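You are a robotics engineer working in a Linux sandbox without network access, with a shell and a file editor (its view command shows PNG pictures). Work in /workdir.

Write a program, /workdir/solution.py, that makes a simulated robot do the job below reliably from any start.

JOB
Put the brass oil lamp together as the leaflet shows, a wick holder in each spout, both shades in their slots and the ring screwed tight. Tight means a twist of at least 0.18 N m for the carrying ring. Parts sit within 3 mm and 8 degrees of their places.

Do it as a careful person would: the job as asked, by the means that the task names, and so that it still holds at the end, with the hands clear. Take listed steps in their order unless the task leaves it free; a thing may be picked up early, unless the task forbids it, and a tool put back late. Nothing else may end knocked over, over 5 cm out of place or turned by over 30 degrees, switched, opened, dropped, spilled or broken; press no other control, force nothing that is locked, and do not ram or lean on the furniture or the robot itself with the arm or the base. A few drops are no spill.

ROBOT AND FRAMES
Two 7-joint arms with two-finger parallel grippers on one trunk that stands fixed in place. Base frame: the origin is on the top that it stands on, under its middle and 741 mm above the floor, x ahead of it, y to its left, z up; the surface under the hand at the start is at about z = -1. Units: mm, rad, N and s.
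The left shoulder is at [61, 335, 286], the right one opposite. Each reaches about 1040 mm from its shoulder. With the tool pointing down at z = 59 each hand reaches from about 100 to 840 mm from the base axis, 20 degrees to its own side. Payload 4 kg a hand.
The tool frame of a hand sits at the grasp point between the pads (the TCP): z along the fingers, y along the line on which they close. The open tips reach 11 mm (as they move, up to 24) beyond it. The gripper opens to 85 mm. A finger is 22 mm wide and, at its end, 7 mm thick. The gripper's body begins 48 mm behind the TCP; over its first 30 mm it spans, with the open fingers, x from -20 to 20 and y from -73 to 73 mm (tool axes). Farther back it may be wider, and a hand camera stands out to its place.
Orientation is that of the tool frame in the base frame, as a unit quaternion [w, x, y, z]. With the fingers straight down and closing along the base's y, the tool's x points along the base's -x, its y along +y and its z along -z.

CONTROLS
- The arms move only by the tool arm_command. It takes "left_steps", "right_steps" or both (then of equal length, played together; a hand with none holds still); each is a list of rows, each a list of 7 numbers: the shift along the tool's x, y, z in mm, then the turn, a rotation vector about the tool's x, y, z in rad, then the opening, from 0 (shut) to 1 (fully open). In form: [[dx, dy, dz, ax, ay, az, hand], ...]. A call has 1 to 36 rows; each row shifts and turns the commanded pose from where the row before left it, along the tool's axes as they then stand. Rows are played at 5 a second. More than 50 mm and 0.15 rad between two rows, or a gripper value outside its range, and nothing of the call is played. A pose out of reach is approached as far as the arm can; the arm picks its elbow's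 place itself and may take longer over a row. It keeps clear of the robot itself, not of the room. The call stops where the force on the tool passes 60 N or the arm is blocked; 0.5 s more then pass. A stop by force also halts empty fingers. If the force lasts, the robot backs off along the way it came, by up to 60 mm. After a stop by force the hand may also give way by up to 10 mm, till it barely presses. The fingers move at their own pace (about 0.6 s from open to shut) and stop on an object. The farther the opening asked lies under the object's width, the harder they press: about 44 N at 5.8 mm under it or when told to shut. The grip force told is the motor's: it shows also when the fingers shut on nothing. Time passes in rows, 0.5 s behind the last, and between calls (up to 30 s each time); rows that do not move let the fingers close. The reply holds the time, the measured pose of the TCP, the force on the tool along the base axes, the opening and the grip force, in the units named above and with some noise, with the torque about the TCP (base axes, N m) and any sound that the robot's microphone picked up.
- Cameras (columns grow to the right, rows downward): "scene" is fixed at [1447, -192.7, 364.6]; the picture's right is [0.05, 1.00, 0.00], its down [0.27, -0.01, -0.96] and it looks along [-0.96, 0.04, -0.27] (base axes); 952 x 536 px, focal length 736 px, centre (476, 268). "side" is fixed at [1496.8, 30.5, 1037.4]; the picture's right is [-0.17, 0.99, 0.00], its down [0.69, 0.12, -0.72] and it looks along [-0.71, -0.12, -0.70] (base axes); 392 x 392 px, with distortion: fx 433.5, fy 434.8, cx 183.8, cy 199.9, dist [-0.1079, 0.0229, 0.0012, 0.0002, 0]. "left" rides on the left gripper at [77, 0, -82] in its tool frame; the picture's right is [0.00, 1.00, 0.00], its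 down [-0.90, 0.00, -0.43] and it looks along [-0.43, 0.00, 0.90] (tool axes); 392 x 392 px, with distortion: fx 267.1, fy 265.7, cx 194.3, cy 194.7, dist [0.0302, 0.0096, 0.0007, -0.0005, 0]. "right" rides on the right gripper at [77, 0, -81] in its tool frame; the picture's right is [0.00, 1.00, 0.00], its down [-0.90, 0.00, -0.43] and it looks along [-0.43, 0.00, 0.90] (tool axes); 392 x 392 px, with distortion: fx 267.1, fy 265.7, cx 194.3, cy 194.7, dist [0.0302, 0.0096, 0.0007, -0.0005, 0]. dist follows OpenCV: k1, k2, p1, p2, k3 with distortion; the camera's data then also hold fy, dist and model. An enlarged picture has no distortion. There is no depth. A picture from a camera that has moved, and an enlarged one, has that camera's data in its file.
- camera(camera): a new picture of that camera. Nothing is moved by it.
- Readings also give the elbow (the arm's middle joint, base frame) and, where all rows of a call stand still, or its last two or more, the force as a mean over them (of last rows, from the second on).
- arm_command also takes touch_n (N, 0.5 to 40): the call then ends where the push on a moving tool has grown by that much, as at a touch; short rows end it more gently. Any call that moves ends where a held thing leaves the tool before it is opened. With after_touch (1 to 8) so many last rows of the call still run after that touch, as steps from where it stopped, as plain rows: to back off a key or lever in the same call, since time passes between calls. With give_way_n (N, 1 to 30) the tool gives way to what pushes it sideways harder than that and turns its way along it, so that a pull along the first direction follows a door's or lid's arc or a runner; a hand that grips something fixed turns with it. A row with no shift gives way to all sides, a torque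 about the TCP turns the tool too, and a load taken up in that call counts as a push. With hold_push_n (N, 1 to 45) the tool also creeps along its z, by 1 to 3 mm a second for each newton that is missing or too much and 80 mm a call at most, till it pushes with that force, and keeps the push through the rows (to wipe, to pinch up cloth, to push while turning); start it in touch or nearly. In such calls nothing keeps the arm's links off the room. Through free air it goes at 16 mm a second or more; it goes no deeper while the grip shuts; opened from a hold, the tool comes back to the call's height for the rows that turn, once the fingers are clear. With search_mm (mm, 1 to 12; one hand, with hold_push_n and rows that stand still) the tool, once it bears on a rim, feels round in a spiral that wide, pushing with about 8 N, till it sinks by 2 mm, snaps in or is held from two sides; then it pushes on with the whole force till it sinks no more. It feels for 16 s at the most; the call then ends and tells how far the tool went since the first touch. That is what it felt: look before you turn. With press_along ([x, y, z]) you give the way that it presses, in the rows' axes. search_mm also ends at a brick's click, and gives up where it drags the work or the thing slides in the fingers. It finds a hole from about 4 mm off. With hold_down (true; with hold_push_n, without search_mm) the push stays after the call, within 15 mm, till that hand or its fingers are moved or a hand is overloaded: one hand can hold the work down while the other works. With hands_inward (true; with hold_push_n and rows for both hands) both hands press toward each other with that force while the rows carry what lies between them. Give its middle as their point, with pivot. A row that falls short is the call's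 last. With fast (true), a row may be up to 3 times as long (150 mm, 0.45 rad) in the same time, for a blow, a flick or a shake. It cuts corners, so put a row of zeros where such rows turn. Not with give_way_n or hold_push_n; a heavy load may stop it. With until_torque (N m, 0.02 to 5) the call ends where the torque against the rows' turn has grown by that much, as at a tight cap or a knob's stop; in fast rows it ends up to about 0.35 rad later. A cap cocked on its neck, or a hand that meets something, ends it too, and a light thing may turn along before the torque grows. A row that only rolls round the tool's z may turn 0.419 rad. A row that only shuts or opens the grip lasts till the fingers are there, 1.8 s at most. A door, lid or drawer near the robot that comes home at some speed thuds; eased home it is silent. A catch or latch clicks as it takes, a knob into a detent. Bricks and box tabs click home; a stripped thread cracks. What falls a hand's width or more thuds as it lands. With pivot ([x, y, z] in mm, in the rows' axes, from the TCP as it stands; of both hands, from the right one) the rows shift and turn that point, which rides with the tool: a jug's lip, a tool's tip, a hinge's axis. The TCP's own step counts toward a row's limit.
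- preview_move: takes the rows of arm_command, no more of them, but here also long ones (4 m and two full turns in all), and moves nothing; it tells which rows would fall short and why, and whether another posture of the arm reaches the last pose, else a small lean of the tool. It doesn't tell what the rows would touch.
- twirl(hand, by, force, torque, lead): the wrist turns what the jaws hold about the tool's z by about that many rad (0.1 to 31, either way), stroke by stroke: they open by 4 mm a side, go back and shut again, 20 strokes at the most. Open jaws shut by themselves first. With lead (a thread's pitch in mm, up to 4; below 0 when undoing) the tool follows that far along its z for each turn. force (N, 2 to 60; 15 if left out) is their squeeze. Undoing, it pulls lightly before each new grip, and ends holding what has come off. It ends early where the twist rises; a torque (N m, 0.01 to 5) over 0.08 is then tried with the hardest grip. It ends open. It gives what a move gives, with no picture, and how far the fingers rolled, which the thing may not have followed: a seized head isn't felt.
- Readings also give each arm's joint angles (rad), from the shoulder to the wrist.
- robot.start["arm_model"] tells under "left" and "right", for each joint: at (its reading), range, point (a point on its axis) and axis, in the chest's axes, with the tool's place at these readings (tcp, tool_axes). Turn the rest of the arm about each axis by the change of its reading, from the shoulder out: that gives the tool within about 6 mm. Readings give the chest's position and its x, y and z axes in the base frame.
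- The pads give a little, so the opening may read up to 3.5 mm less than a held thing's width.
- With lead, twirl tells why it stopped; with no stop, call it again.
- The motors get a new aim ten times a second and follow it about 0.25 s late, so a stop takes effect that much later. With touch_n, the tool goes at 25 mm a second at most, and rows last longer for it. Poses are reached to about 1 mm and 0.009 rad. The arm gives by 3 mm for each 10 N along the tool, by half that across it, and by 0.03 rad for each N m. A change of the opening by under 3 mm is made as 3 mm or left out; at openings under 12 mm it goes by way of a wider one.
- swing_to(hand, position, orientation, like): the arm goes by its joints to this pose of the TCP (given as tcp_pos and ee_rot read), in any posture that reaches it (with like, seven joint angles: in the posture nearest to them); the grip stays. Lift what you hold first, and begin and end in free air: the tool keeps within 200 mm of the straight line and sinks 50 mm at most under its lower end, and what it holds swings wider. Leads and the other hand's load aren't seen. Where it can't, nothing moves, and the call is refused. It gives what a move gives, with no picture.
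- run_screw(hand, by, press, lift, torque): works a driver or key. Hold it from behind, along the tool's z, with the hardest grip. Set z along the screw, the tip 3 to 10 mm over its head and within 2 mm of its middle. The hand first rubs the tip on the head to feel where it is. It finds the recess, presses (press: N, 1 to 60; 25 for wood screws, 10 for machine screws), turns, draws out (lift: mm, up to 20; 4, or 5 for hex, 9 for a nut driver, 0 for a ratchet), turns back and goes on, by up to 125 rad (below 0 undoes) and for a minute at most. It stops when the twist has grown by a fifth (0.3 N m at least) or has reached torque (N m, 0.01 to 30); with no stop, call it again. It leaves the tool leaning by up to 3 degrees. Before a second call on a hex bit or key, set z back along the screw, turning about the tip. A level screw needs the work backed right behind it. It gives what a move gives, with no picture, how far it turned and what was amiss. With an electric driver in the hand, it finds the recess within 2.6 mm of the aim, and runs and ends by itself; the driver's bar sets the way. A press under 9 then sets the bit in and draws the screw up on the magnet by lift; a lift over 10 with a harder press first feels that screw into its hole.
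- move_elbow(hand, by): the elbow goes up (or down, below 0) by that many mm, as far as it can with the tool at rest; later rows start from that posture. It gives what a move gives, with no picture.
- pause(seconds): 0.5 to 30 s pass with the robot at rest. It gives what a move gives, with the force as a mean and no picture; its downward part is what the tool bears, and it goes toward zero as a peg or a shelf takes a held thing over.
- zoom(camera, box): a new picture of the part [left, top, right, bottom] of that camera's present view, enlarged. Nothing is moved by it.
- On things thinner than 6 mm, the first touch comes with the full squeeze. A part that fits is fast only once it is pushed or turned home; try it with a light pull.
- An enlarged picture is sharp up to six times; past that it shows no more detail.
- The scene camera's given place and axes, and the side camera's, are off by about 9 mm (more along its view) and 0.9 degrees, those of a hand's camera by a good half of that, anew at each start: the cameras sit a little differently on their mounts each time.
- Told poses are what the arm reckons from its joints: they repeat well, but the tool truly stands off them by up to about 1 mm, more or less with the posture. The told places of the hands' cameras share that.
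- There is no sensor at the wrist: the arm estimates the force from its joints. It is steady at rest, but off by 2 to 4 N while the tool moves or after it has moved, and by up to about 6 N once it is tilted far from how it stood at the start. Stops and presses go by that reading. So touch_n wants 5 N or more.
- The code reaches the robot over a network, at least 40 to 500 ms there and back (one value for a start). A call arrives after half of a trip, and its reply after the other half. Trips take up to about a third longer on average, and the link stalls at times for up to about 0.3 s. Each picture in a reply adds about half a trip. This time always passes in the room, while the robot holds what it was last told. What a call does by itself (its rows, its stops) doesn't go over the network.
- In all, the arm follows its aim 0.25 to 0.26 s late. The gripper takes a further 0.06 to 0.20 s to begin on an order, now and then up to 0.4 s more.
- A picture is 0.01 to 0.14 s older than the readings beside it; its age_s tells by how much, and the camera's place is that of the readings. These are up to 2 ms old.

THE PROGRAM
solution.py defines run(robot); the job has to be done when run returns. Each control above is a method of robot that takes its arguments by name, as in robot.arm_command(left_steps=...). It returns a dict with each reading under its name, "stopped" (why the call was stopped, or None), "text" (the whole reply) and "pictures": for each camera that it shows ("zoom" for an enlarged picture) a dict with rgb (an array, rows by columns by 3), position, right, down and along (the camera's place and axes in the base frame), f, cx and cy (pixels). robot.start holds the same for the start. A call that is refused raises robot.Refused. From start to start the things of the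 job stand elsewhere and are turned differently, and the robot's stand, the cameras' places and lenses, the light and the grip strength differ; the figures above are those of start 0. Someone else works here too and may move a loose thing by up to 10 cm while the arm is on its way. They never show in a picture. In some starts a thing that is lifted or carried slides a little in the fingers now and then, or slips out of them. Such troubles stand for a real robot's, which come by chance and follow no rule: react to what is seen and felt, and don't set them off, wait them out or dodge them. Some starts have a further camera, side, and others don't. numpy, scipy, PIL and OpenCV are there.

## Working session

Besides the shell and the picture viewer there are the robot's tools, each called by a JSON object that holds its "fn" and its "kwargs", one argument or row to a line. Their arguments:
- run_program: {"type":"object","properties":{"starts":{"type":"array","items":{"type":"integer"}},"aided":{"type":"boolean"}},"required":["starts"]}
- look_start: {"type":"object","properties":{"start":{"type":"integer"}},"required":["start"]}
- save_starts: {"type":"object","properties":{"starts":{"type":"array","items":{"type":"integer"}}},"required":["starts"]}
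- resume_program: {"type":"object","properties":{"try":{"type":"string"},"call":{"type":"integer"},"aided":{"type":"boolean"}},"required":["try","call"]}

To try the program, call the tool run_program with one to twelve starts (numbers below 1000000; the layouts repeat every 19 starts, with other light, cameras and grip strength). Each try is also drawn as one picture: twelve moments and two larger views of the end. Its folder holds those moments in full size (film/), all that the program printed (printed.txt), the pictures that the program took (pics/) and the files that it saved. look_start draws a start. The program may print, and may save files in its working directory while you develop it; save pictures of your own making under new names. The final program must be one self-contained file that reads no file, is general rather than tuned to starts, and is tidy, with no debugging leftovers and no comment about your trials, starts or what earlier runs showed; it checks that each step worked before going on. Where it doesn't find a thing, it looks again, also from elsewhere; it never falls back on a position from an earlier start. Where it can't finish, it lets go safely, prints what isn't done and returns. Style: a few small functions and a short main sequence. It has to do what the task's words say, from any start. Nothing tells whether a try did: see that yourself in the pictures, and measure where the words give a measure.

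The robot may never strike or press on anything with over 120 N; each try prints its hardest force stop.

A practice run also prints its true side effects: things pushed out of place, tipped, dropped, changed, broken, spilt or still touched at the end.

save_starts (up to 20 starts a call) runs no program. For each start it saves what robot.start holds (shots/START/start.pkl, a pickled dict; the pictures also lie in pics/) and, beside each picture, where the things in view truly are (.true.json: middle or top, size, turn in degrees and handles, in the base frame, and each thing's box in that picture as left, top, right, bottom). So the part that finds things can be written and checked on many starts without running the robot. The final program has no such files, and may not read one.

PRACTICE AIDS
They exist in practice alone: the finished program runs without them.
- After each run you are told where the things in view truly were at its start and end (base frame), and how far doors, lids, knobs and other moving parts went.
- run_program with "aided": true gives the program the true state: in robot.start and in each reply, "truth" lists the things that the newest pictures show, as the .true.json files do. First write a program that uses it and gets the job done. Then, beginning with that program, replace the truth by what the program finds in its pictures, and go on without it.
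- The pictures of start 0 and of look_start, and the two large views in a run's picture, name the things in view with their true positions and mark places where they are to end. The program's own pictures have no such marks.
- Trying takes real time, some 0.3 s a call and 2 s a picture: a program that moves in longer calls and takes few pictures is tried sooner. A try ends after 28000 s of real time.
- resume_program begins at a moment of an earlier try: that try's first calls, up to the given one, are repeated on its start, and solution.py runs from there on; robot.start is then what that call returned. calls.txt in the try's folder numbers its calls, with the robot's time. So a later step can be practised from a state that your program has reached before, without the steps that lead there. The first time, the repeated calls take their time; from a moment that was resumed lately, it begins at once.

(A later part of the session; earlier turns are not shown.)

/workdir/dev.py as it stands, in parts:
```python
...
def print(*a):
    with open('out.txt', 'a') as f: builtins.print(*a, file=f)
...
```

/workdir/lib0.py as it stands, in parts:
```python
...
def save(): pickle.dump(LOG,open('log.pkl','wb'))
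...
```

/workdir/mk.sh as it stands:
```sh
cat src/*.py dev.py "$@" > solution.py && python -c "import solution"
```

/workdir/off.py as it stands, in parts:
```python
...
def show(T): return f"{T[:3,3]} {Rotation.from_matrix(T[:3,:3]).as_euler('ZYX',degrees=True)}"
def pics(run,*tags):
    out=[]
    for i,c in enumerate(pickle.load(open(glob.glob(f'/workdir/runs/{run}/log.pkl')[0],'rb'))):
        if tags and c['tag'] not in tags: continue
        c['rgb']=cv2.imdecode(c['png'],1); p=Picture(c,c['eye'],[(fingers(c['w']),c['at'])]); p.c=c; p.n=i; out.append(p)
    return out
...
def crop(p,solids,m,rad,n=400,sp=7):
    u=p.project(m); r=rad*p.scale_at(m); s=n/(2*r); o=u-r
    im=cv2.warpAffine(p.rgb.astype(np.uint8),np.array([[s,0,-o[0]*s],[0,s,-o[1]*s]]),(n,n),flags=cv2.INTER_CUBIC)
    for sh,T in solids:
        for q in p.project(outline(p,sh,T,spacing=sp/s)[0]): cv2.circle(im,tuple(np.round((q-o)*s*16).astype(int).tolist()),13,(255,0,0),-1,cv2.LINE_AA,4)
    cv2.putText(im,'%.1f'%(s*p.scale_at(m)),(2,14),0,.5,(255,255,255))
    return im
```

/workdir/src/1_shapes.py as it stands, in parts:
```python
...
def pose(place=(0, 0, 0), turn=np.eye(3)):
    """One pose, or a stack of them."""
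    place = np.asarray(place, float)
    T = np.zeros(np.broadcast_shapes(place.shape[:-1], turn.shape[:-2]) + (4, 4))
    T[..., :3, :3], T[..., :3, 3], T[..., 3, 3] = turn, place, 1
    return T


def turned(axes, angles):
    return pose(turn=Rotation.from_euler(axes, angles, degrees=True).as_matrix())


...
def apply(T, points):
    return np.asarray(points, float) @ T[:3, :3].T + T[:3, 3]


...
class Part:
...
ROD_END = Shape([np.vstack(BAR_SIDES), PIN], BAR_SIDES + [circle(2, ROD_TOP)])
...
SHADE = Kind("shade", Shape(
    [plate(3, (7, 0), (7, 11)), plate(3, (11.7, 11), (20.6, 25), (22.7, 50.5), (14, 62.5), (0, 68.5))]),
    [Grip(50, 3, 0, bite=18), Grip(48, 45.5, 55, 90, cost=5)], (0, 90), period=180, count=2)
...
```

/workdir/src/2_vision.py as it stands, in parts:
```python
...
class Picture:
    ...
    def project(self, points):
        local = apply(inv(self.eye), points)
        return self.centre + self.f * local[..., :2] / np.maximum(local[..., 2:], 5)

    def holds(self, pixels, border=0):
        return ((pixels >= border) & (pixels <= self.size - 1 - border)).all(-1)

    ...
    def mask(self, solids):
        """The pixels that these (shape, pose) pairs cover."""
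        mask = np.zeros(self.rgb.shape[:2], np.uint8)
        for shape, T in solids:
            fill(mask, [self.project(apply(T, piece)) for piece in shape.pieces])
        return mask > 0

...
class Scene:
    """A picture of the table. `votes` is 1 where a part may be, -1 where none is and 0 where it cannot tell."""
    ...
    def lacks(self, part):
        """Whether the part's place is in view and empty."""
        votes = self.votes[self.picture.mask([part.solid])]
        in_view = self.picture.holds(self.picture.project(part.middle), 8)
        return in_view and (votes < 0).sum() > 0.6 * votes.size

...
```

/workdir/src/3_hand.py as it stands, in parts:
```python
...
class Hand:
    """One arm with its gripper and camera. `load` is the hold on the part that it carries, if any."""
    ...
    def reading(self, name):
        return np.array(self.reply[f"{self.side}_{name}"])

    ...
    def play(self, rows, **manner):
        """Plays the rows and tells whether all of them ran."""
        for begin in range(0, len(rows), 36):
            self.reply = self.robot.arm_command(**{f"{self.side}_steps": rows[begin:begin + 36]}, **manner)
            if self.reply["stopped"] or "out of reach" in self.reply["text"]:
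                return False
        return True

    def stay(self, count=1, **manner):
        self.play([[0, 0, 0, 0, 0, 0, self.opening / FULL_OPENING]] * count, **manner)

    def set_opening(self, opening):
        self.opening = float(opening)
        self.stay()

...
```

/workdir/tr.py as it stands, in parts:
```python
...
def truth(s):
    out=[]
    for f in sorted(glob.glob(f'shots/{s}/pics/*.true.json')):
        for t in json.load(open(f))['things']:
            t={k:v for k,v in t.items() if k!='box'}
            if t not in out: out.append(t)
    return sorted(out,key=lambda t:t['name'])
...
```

```bash
cd /workdir && sed -n 408,416p runs/009_start4/calls.txt | cut -c1-200; cat > t_ring.py <<'EOF'

def _run(robot):
    hand = Hand.__new__(Hand); hand.robot, hand.side, hand.reply, hand.opening, hand.load = robot, "right", robot.start, 0, None
    hand.stay(3)
    for i in range(45):
        hand.play([[0,0,0,0,0,float(np.radians(10 if i<6 else 3)),0]] + [[0]*7]*2)
        if abs(hand.reading("moment")[2]) > 1.0: break
    for i in range(8):
        hand.play([[0,0,0,0,0,float(np.radians(-1.5)),0]] + [[0]*7]*2)
    hand.set_opening(55)
    hand.stay(3)
EOF
sh mk.sh t_ring.py
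```

```text
408 645.2 s arm_command
409 650.6 s arm_command
410 652.5 s arm_command
411 656.0 s arm_command
412 657.5 s arm_command
413 661.1 s arm_command
414 662.2 s arm_command
415 662.4 s preview_move
416 664.6 s arm_command
```

{"fn": "resume_program", "kwargs": {
  "try": "009_start4",
  "call": 412,
  "aided": true
}}

```text
start 4: the program ran to its end; ended at 731 s after 56 calls; force stops 0; side effects: none; picture: runs/010_start4/film.png
truly, at the start (base frame, mm): lamp foot middle [557.0, -281.0, 101.0], turned -157.0 degrees; vase turning middle [699.0, -213.0, 17.0], turned -97.0 degrees; ball turning middle [502.0, 5.0, 6.0], turned -21.0 degrees; oil font middle [716.0, -464.0, 14.0], turned -3.0 degrees; wick holder middle [301.0, 122.0, 14.0], turned -168.0 degrees; wick holder middle [364.0, 100.0, 14.0], turned 22.0 degrees; wick holder middle [290.0, -168.0, 14.0], turned -8.0 degrees; wick holder middle [378.0, 154.0, 14.0], turned -70.0 degrees; font cover middle [365.0, -243.0, 3.0], turned -177.0 degrees; shade arm middle [848.0, -279.0, 2.0], turned 154.0 degrees; lamp shade middle [258.0, 21.0, 35.0], turned 130.0 degrees; lamp shade middle [211.0, 76.0, 35.0], turned 130.0 degrees; spool turning middle [449.0, -69.0, 16.0], turned -60.0 degrees; wooden collar middle [257.0, 196.0, 2.0], turned -56.0 degrees; carrying ring middle [390.0, -135.0, 4.0], turned -76.0 degrees; oil lamp leaflet middle [358.0, -496.0, 128.0], turned 145.0 degrees
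truly, at the end (base frame, mm): lamp foot middle [561.0, -279.0, 101.0], turned 162.0 degrees; vase turning middle [561.0, -278.0, 38.0], turned -141.0 degrees; ball turning middle [562.0, -279.0, 69.0], turned -42.0 degrees; oil font middle [561.0, -279.0, 97.0], turned -18.0 degrees; wick holder middle [616.0, -251.0, 116.0], turned 158.0 degrees; wick holder middle [590.0, -334.0, 116.0], turned -28.0 degrees; wick holder middle [506.0, -307.0, 116.0], turned -58.0 degrees; wick holder middle [532.0, -223.0, 116.0], turned -97.0 degrees; font cover middle [561.0, -279.0, 122.0], turned 134.0 degrees; shade arm middle [561.0, -279.0, 135.0], turned 155.0 degrees; lamp shade middle [258.0, 21.0, 35.0], turned 130.0 degrees; lamp shade middle [211.0, 76.0, 35.0], turned 130.0 degrees; spool turning middle [560.0, -280.0, 161.0], turned -101.0 degrees; wooden collar middle [561.0, -280.0, 187.0], turned -107.0 degrees; carrying ring middle [561.0, -279.0, 221.0], turned -122.0 degrees; oil lamp leaflet middle [358.0, -496.0, 128.0], turned 145.0 degrees
```

```bash
cd /workdir && cat runs/010_start4/out.txt | sed 's/ q \[.*//' | cut -c1-130
```

```text
#1 t658.8 stay r [ 558.9 -279.5  236.2] [  45.9     0.17 -179.81] w 6.7 F [-1.1, 0.9, 5.3] Mz 0.01
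#2 t660.1 _run r [ 559.1 -279.7  236.2] [  35.89    0.22 -179.93] w 6.7 F [-2.4, -0.8, 5.8] Mz -0.01
#3 t661.4 _run r [ 559.2 -279.8  236.2] [  26.02    0.2  -179.84] w 6.7 F [-2.5, 0.1, 6.2] Mz 0.0
#4 t662.7 _run r [ 559.2 -280.   236.2] [  15.74    0.21 -179.86] w 6.7 F [0.0, -0.4, 5.1] Mz 0.01
#5 t664.0 _run r [ 559.3 -280.4  236.2] [   5.96    0.23 -179.99] w 6.7 F [-0.9, 0.1, 5.6] Mz 0.13
#6 t665.3 _run r [ 559.3 -280.6  236.2] [ -3.78   0.23 179.99] w 6.7 F [-1.1, 0.3, 6.3] Mz 0.18
#7 t666.6 _run r [ 559.3 -280.8  236.2] [-13.67   0.23 179.97] w 6.7 F [-0.6, -0.1, 6.3] Mz 0.18
#8 t667.9 _run r [ 559.3 -280.8  236.2] [-16.8    0.23 179.97] w 7.2 F [0.0, 0.5, 7.0] Mz 0.25
#9 t669.2 _run r [ 559.3 -280.9  236.2] [-19.81   0.11 179.98] w 7.2 F [0.2, 0.6, 6.3] Mz 0.29
#10 t670.5 _run r [ 559.3 -280.9  236.1] [-22.73   0.11 179.98] w 7.2 F [-0.2, 0.7, 5.9] Mz 0.23
#11 t671.8 _run r [ 559.2 -280.9  236.1] [-25.54   0.09 179.86] w 7.2 F [-1.0, 0.3, 5.4] Mz 0.27
#12 t673.1 _run r [ 559.  -280.8  236.1] [-28.82   0.11 179.97] w 7.2 F [-0.9, 0.2, 5.6] Mz 0.24
#13 t674.4 _run r [ 559.  -280.8  236.1] [-31.58   0.11 179.97] w 7.2 F [-0.7, -0.2, 5.5] Mz 0.21
#14 t675.7 _run r [ 559.  -280.8  236.1] [-34.91   0.07 179.86] w 7.2 F [-1.1, -1.6, 3.9] Mz 0.15
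#15 t677.0 _run r [ 559.  -280.8  236.1] [-37.45   0.03 179.75] w 7.2 F [-1.3, -1.3, 3.9] Mz 0.11
#16 t678.3 _run r [ 559.  -280.9  236.1] [-40.35   0.07 179.85] w 7.2 F [-1.3, -0.9, 4.1] Mz 0.25
#17 t679.6 _run r [ 558.9 -280.9  236.1] [-43.54   0.17 179.81] w 7.2 F [-2.0, -1.7, 3.8] Mz 0.29
#18 t680.9 _run r [ 558.9 -280.9  236.1] [-46.52   0.01 179.74] w 7.2 F [-2.4, -1.0, 3.9] Mz 0.3
#19 t682.2 _run r [ 558.9 -280.9  236.1] [-49.44   0.01 179.74] w 7.2 F [-1.6, -1.6, 4.0] Mz 0.4
#20 t683.5 _run r [ 558.9 -281.   236.1] [-52.31   0.05 179.85] w 7.2 F [-1.4, -1.0, 4.1] Mz 0.31
#21 t684.8 _run r [ 558.8 -281.   236.1] [-55.28   0.05 179.85] w 7.2 F [-0.8, -1.4, 4.8] Mz 0.28
#22 t686.1 _run r [ 558.8 -281.   236. ] [-58.31  -0.01 179.74] w 7.2 F [-1.3, -0.7, 5.1] Mz 0.33
#23 t687.4 _run r [ 558.8 -281.   236. ] [-61.18  -0.02 179.74] w 7.2 F [-1.6, -1.0, 4.7] Mz 0.41
#24 t688.7 _run r [ 558.7 -281.   236. ] [-64.17   0.04 179.84] w 7.2 F [-2.0, -1.4, 4.3] Mz 0.45
#25 t690.0 _run r [ 558.7 -280.9  236. ] [-67.41  -0.03 179.75] w 7.7 F [-2.3, -1.7, 5.5] Mz 0.47
#26 t691.3 _run r [ 558.6 -280.7  236. ] [-70.05  -0.13 179.81] w 7.7 F [-2.4, -1.9, 4.9] Mz 0.51
#27 t692.6 _run r [ 559.3 -279.7  235.9] [-73.01  -0.04 179.75] w 7.7 F [-2.3, 0.2, 4.0] Mz 0.6
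#28 t693.9 _run r [ 559.2 -279.8  235.9] [ -75.87    0.16 -179.98] w 7.7 F [-0.9, 1.1, 3.9] Mz 0.62
#29 t695.2 _run r [ 559.2 -279.8  235.9] [-79.13  -0.06 179.75] w 8.0 F [-0.1, 1.2, 4.3] Mz 0.66
#30 t696.5 _run r [ 559.5 -280.1  235.8] [-81.89   0.09 179.92] w 8.3 F [-1.5, 0.3, 4.3] Mz 0.65
#31 t697.8 _run r [ 559.4 -279.9  235.8] [-84.89   0.01 179.84] w 8.3 F [-2.1, 0.2, 4.4] Mz 0.62
#32 t699.1 _run r [ 559.5 -280.   235.8] [-88.06   0.08 179.92] w 9.6 F [-2.1, 0.1, 4.5] Mz 0.71
#33 t700.4 _run r [ 559.7 -279.4  235.7] [-90.97  -0.25 179.76] w 9.1 F [-1.0, 1.2, 4.0] Mz 0.62
#34 t701.7 _run r [ 559.4 -279.8  235.6] [-93.81  -0.08 179.92] w 9.1 F [-1.4, 0.7, 3.7] Mz 0.64
#35 t703.0 _run r [ 559.6 -280.2  235.7] [-97.13   0.07 179.75] w 9.1 F [-1.5, 0.1, 4.3] Mz 0.64
#36 t704.3 _run r [ 559.6 -280.2  235.7] [-99.98  -0.01 179.84] w 9.9 F [-1.5, 0.4, 4.0] Mz 0.61
#37 t705.6 _run r [ 559.7 -279.8  235.6] [-102.91   -0.09  179.93] w 9.6 F [-2.2, -0.5, 5.0] Mz 0.65
#38 t706.9 _run r [ 559.7 -280.2  235.6] [-105.85    0.14  179.82] w 9.6 F [-1.4, -0.2, 5.4] Mz 0.59
#39 t708.2 _run r [ 559.7 -279.6  235.3] [-109.12   -0.31  179.64] w 9.6 F [-0.6, 0.4, 5.6] Mz 0.66
#40 t709.5 _run r [ 559.7 -280.   235.3] [-112.02   -0.35  179.9 ] w 9.6 F [-0.8, 0.0, 5.3] Mz 0.72
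#41 t710.8 _run r [ 559.9 -279.9  235.3] [-115.      0.03  179.75] w 9.6 F [-1.7, -0.1, 5.2] Mz 0.69
#42 t712.1 _run r [ 560.  -280.6  235.2] [-118.15    0.06  179.9 ] w 9.6 F [-1.3, 0.1, 4.6] Mz 0.77
#43 t713.4 _run r [ 559.5 -280.3  235.2] [-121.08   -0.3   179.83] w 9.6 F [-2.5, -0.1, 5.1] Mz 0.64
#44 t714.7 _run r [ 559.7 -279.8  235.3] [-124.21   -0.15  179.79] w 9.6 F [-1.8, -0.5, 4.6] Mz 0.59
#45 t716.0 _run r [ 559.6 -280.3  235.3] [-127.18   -0.05  179.85] w 9.6 F [-1.0, -0.8, 5.2] Mz 0.58
#46 t717.3 _run r [ 559.8 -280.2  235.3] [-130.31   -0.16  179.8 ] w 9.6 F [-0.1, -0.1, 5.0] Mz 0.54
#47 t718.6 _run r [ 559.8 -280.2  235.3] [-128.82   -0.05  179.85] w 8.8 F [-0.4, -0.2, 5.4] Mz 0.54
#48 t719.9 _run r [ 559.8 -280.2  235.2] [-127.43   -0.15  179.8 ] w 8.3 F [-0.3, -0.5, 5.6] Mz 0.54
#49 t721.2 _run r [ 559.8 -280.1  235.2] [-126.15   -0.15  179.79] w 7.7 F [-0.5, -1.0, 5.2] Mz 0.47
#50 t722.5 _run r [ 559.8 -280.1  235.2] [-125.23   -0.1   179.95] w 7.2 F [-1.0, -0.8, 5.0] Mz 0.17
#51 t723.8 _run r [ 559.8 -280.   235.3] [-124.21   -0.1   179.95] w 6.7 F [-1.1, 0.3, 4.7] Mz -0.11
#52 t725.1 _run r [ 559.8 -280.   235.3] [-123.18   -0.16 -179.95] w 7.2 F [-1.6, 0.5, 4.6] Mz -0.44
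#53 t726.4 _run r [ 559.8 -280.   235.3] [-122.     -0.26  179.99] w 7.7 F [-1.6, 0.1, 4.5] Mz -0.51
#54 t727.7 _run r [ 559.9 -280.1  235.3] [-120.25   -0.3   179.83] w 7.7 F [-2.2, 0.4, 5.1] Mz -0.53
#55 t729.4 stay r [ 559.9 -280.3  235.3] [-120.41   -0.26  179.99] w 54.7 F [-0.4, -0.1, 0.5] Mz 0.02
#56 t730.7 stay r [ 559.9 -280.2  235.3] [-120.41   -0.31 -179.92] w 54.7 F [-0.4, -0.1, 0.5] Mz 0.02
real 931 cpu 1
```

```bash
cd /workdir && cat mont.py; cat > /tmp/v.py <<'EOF'
import sys; sys.path.insert(0,'/workdir')
from off import *
ims=[]
for run,n,rad in (('009_start11',34,26),('009_start4',86,45),('009_start4',90,45)):
    p=pics(run)[n]; fs=p.c['fits']; sh=globals()[fs[0][0]].shape
    best=max(fs,key=lambda f:f[2]); m=apply(best[1],sh.middle)
    ims+= [crop(p,[(sh,fs[0][3])],m,rad,420),crop(p,[(sh,best[1])],m,rad,420)]
Image.fromarray(np.vstack([np.hstack(ims[0::2]),np.hstack(ims[1::2])])).save('/tmp/a.png')
EOF
python /tmp/v.py
```

```text
import sys
from PIL import Image
def mont(files,out,cols,scale=1):
    ims=[Image.open(f) if isinstance(f,str) else Image.fromarray(f) for f in files]
    ims=[i.resize((int(i.width*scale),int(i.height*scale)),Image.LANCZOS) for i in ims]
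    w=max(i.width for i in ims);h=max(i.height for i in ims)
    m=Image.new('RGB',(w*cols,h*((len(ims)+cols-1)//cols)))
    for k,i in enumerate(ims): m.paste(i,(k%cols*w,k//cols*h))
    m.save(out)
if __name__=='__main__':
    mont(sys.argv[4:],sys.argv[1],int(sys.argv[2]),float(sys.argv[3]))
```

View /tmp/a.png

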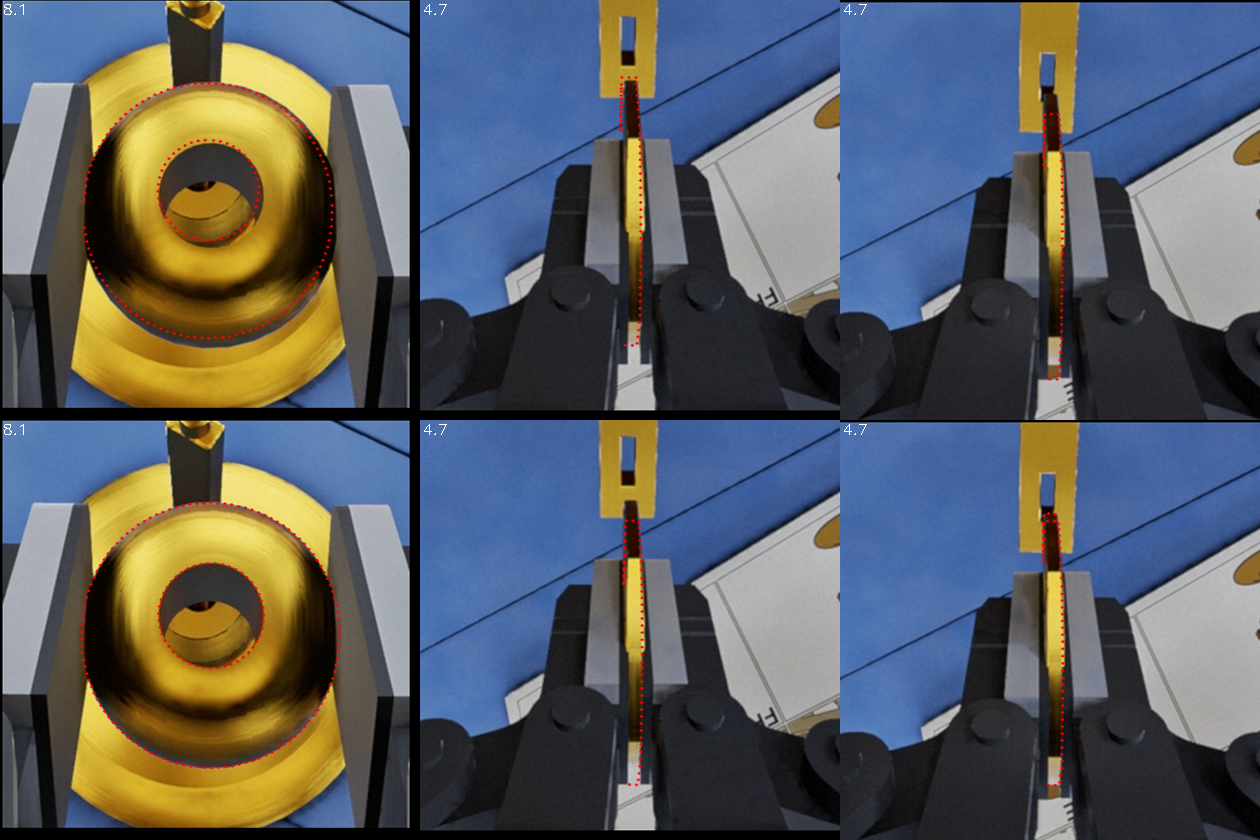

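```bash
cd /workdir && cat tr.py; cat > /tmp/v.py <<'EOF'
import sys; sys.path.insert(0,'/workdir')
from off import *
from tr import truth
for s in (0,4,11,7):
    print(s,[(t['name'][:6],t['size']) for t in truth(s) if any(k in t['name'] for k in('ball','vase','shade','collar'))][:6])
for run in ('009_start11','009_start4'):
    for p in pics(run)[:6]:
        if p.c['fits']:
            b=max(p.c['fits'],key=lambda f:f[2]); print(run,p.n,p.c['side'],p.c['w'],b[0],show(b[1]),round(b[2],2))
EOF
python /tmp/v.py;  grep -v '^#' runs/009_start4/out.txt | cut -c1-200 | head -24;  grep -v '^#' runs/009_start11/out.txt | cut -c1-200 | head -9
```

```text
import json,glob,pickle
def truth(s):
    out=[]
    for f in sorted(glob.glob(f'shots/{s}/pics/*.true.json')):
        for t in json.load(open(f))['things']:
            t={k:v for k,v in t.items() if k!='box'}
            if t not in out: out.append(t)
    return sorted(out,key=lambda t:t['name'])
if __name__=='__main__':
  for s in range(20):
    st=pickle.load(open(f'shots/{s}/start.pkl','rb'))
    print('==',s,st['left_tcp_pos'],st['right_tcp_pos'],list(st['pictures']),st['pictures']['scene']['position'], st.get('chest position'))
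    for t in truth(s): print('   ',t['name'],t['centre'],t['size'],t['yaw'],t['tilt'],t['foot_top_z'],{k:v for k,v in t.items() if k not in('name','centre','size','yaw','tilt','foot_top_z')})
0 [('ball t', [32.0, 32.0, 20.0]), ('lamp s', [46.0, 3.0, 69.0]), ('lamp s', [46.0, 3.0, 69.0]), ('shade ', [180.0, 16.0, 12.0]), ('vase t', [40.0, 40.0, 42.0]), ('wooden', [32.0, 32.0, 12.0])]
4 [('ball t', [32.0, 32.0, 20.0]), ('lamp s', [46.0, 3.0, 69.0]), ('lamp s', [46.0, 3.0, 69.0]), ('shade ', [180.0, 16.0, 12.0]), ('vase t', [40.0, 40.0, 42.0]), ('wooden', [32.0, 32.0, 12.0])]
11 [('ball t', [32.0, 32.0, 20.0]), ('lamp s', [46.0, 3.0, 69.0]), ('lamp s', [46.0, 3.0, 69.0]), ('shade ', [180.0, 16.0, 12.0]), ('vase t', [40.0, 40.0, 42.0]), ('wooden', [32.0, 32.0, 12.0])]
7 [('ball t', [32.0, 32.0, 20.0]), ('lamp s', [46.0, 3.0, 69.0]), ('lamp s', [46.0, 3.0, 69.0]), ('shade ', [180.0, 16.0, 12.0]), ('vase t', [40.0, 40.0, 42.0]), ('wooden', [32.0, 32.0, 12.0])]
009_start11 0 left 85.2 PAD_STRIPES [ 1.6  -0.38  5.77] [ 0.29  0.14 -0.26] 0.94
009_start11 2 right 85.2 PAD_STRIPES [-1.03 -4.81 -6.87] [ 0.48 -0.14 -0.45] 0.98
009_start11 5 left 85.2 SPOOL [301.7  -39.54  -3.99] [ 0.  0. -0.] 0.97
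009_start4 0 left 85.1 PAD_STRIPES [ 9.41  3.72 -4.41] [ 0.06  0.01 -0.51] 0.95
009_start4 2 right 85.1 PAD_STRIPES [ 5.36  2.34 -7.19] [0.31 0.03 0.16] 0.98
009_start4 5 left 85.1 SPOOL [451.28 -70.63  -4.  ] [ 0. -0. -0.] 0.94
   table -3.6 foot [ 559.02 -279.24   -3.56] [72.34 -0.    0.  ] missing [] [('carry', 397, -135, 100), ('spool', 451, -71, 0), ('shade', 213, 74, 1), ('wick ', 303, 121, 0), ('ball', 505, 4, 0), ('co
== vase [ 700.91 -212.49   -3.57] [-0. -0.  0.] cpu 19
   plans 70
   plan left take [-15.  55.] leave [-17.66  55.  ] w 39.4 [-17.2  -0.   19.8]
   took [ 700.21 -214.33   -3.41] [-15.  -0.  -0.] err [ 1.21 -1.33  0.59] true yaw -97.0 tilt 0 pic 35 q [0.89]
   in hand moved [-0.09  0.12 -0.96] [0.01 0.46 0.02] err [ 0.18 -1.2   1.67] true yaw -100.0 tilt 0 pic 36 q [0.95 0.94 0.95 0.96 0.95 0.95 0.94]
   seat [ 557.9  -281.57   18.44] [20.91  0.    0.  ] moved [-1.12 -2.33] 51.4 err [ 0.9  -0.57  0.44] true yaw -157.0 tilt 0 pic 37 q [0.87 0.87 0.86 0.9  0.9  0.4  0.77 0.72 0.73 0.75 0.93 0.94 0.85
   home True [-0.04  0.03  0.7 ]
== ball [504.59   4.34  -4.01] [ 0. -0.  0.] cpu 22
   plans 131
   plan left take [-90.  55.] leave [-69.09  55.  ] w 32 [-13.19  -0.    23.34]
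   took [503.24   5.97  -3.65] [-90.   0.   0.] err [1.24 0.97 0.35] true yaw -21.0 tilt 0 pic 39 q [0.84]
   in hand moved [ 0.34 -0.8   0.17] [-0.04  0.12 -0.06] err [0.31 0.17 3.44] true yaw 0.0 tilt 0 pic 40 q [0.89 0.89 0.9  0.9  0.88 0.9  0.9 ]
   seat [ 558.42 -281.17   60.44] [23.22  0.    0.  ] moved [0.52 0.4 ] 2.3 err [ 1.42 -0.17  0.44] true yaw -157.0 tilt 0 pic 41 q [0.89 0.88 0.89 0.9  0.57 0.76 0.75 0.74 0.63 0.77 0.78 0.78 0.56 0.
   home True [-0.16  0.72  0.6 ]
== font [ 715.55 -463.03   -3.55] [176.25  -0.    -0.  ] cpu 24
   plans 18
   plan right take [-93.75  30.  ] leave [-66.78  30.  ] w 55.5 [-9.   -0.   24.56]
   took [ 715.78 -463.66   -3.76] [176.67  -0.    -0.  ] err [-0.22  0.34  0.24] true yaw -3.0 tilt 0 pic 43 q [0.89 0.93 0.1 ]
   in hand moved [-0.4   0.27  0.98] [ 0.02 -0.13  0.06] err [ 0.24  0.35 -0.22] true yaw 23.0 tilt 0 pic 44 q [0.92 0.92 0.92 0.92 0.92 0.92 0.91]
   seat [ 557.36 -280.35   80.44] [22.77  0.    0.  ] moved [-1.06  0.82] 0.5 err [0.36 0.65 0.44] true yaw -157.0 tilt 0 pic 45 q [0.81 0.81 0.84 0.79 0.58 0.61 0.57 0.58 0.52 0.64 0.66 0.64 0.76 0.7
   home True [-0.44 -0.09 -1.16]
== wick holder [303.12 120.82  -4.  ] [0. 0. 0.] cpu 26
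   plans 400
   table -2.9 foot [ 361.21 -185.47   -2.89] [105.1  -0.   -0. ] missing [] [('spool', 302, -40, 0), ('wick ', 411, -42, 0), ('font ', 624, -158, 0), ('vase', 523, -55, 0), ('carry', 389, 102, 101), (
== vase [522.95 -55.46  -2.9 ] [-0. -0. -0.] cpu 20
   plans 132
   plan left take [-90.  55.] leave [-104.9   55. ] w 39.4 [-17.2  -0.   19.8]
   took [520.43 -55.83  -2.69] [-90.  -0.  -0.] err [-0.57 -1.83 -0.69] true yaw -6.0 tilt 0 pic 29 q [0.87]
   in hand moved [ 0.4  -0.05 -1.61] [-0.15  0.4  -0.22] err [-0.21 -0.16  0.07] true yaw -21.0 tilt 0 pic 30 q [0.95 0.94 0.95 0.95 0.96 0.95 0.95]
   seat [ 358.33 -186.6    19.11] [138.41   0.     0.  ] moved [-2.88 -1.12] 33.3 err [-1.67 -1.6  -0.89] true yaw -44.0 tilt 0 pic 31 q [0.76 0.77 0.77 0.77 0.91 0.91 0.76 0.76 0.77 0.76 0.76 0.56 0.
   home True [0.42 0.66 1.29]
== ball [308.61 126.68  -2.9 ] [ 0. -0. -0.] cpu 23
```

```bash
cd /workdir; cat > /tmp/v.py <<'EOF'
import sys; sys.path.insert(0,'/workdir')
from off import *
P=pics('009_start4')
sh=Part(SHADE,pose((258,21,1))@turned('z',130))
for p in P:
    if p.c['tag'] in('take','look_around'):
        s=Scene(p,-3.6); 
        if p.holds(p.project(sh.middle),8):
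            v=s.votes[p.mask([sh.solid])]; print(p.n,p.c['tag'],s.lacks(sh),round((v<0).mean(),2),[(f[0],f[1][:2,3].round(),round(f[2],2)) for f in p.c['fits'] if f[0]=='SHADE'])
ims=[]
for n in (37,45,65,69,73,77):
    p=P[n]; best=max(p.c['fits'],key=lambda f:f[2]); T=pose(best[1][:3,3])@turned('z',23)
    ims.append(crop(p,[(ROD_END,best[1])],apply(T,(0,0,193)),16,400,9))
Image.fromarray(np.vstack([np.hstack(ims[:3]),np.hstack(ims[3:])])).save('/tmp/a.png')
EOF
python /tmp/v.py
```

```text
4 look_around False 0.22 []
6 look_around False 0.11 [('SHADE', array([260.,  20.]), np.float64(0.88)), ('SHADE', array([213.,  75.]), np.float64(0.86))]
12 look_around False 0.24 []
27 look_around True 0.93 []
30 look_around False 0.32 []
32 look_around False 0.28 [('SHADE', array([261.,  22.]), np.float64(0.85))]
85 take False 0.41 [('SHADE', array([212.,  75.]), np.float64(0.92))]
```

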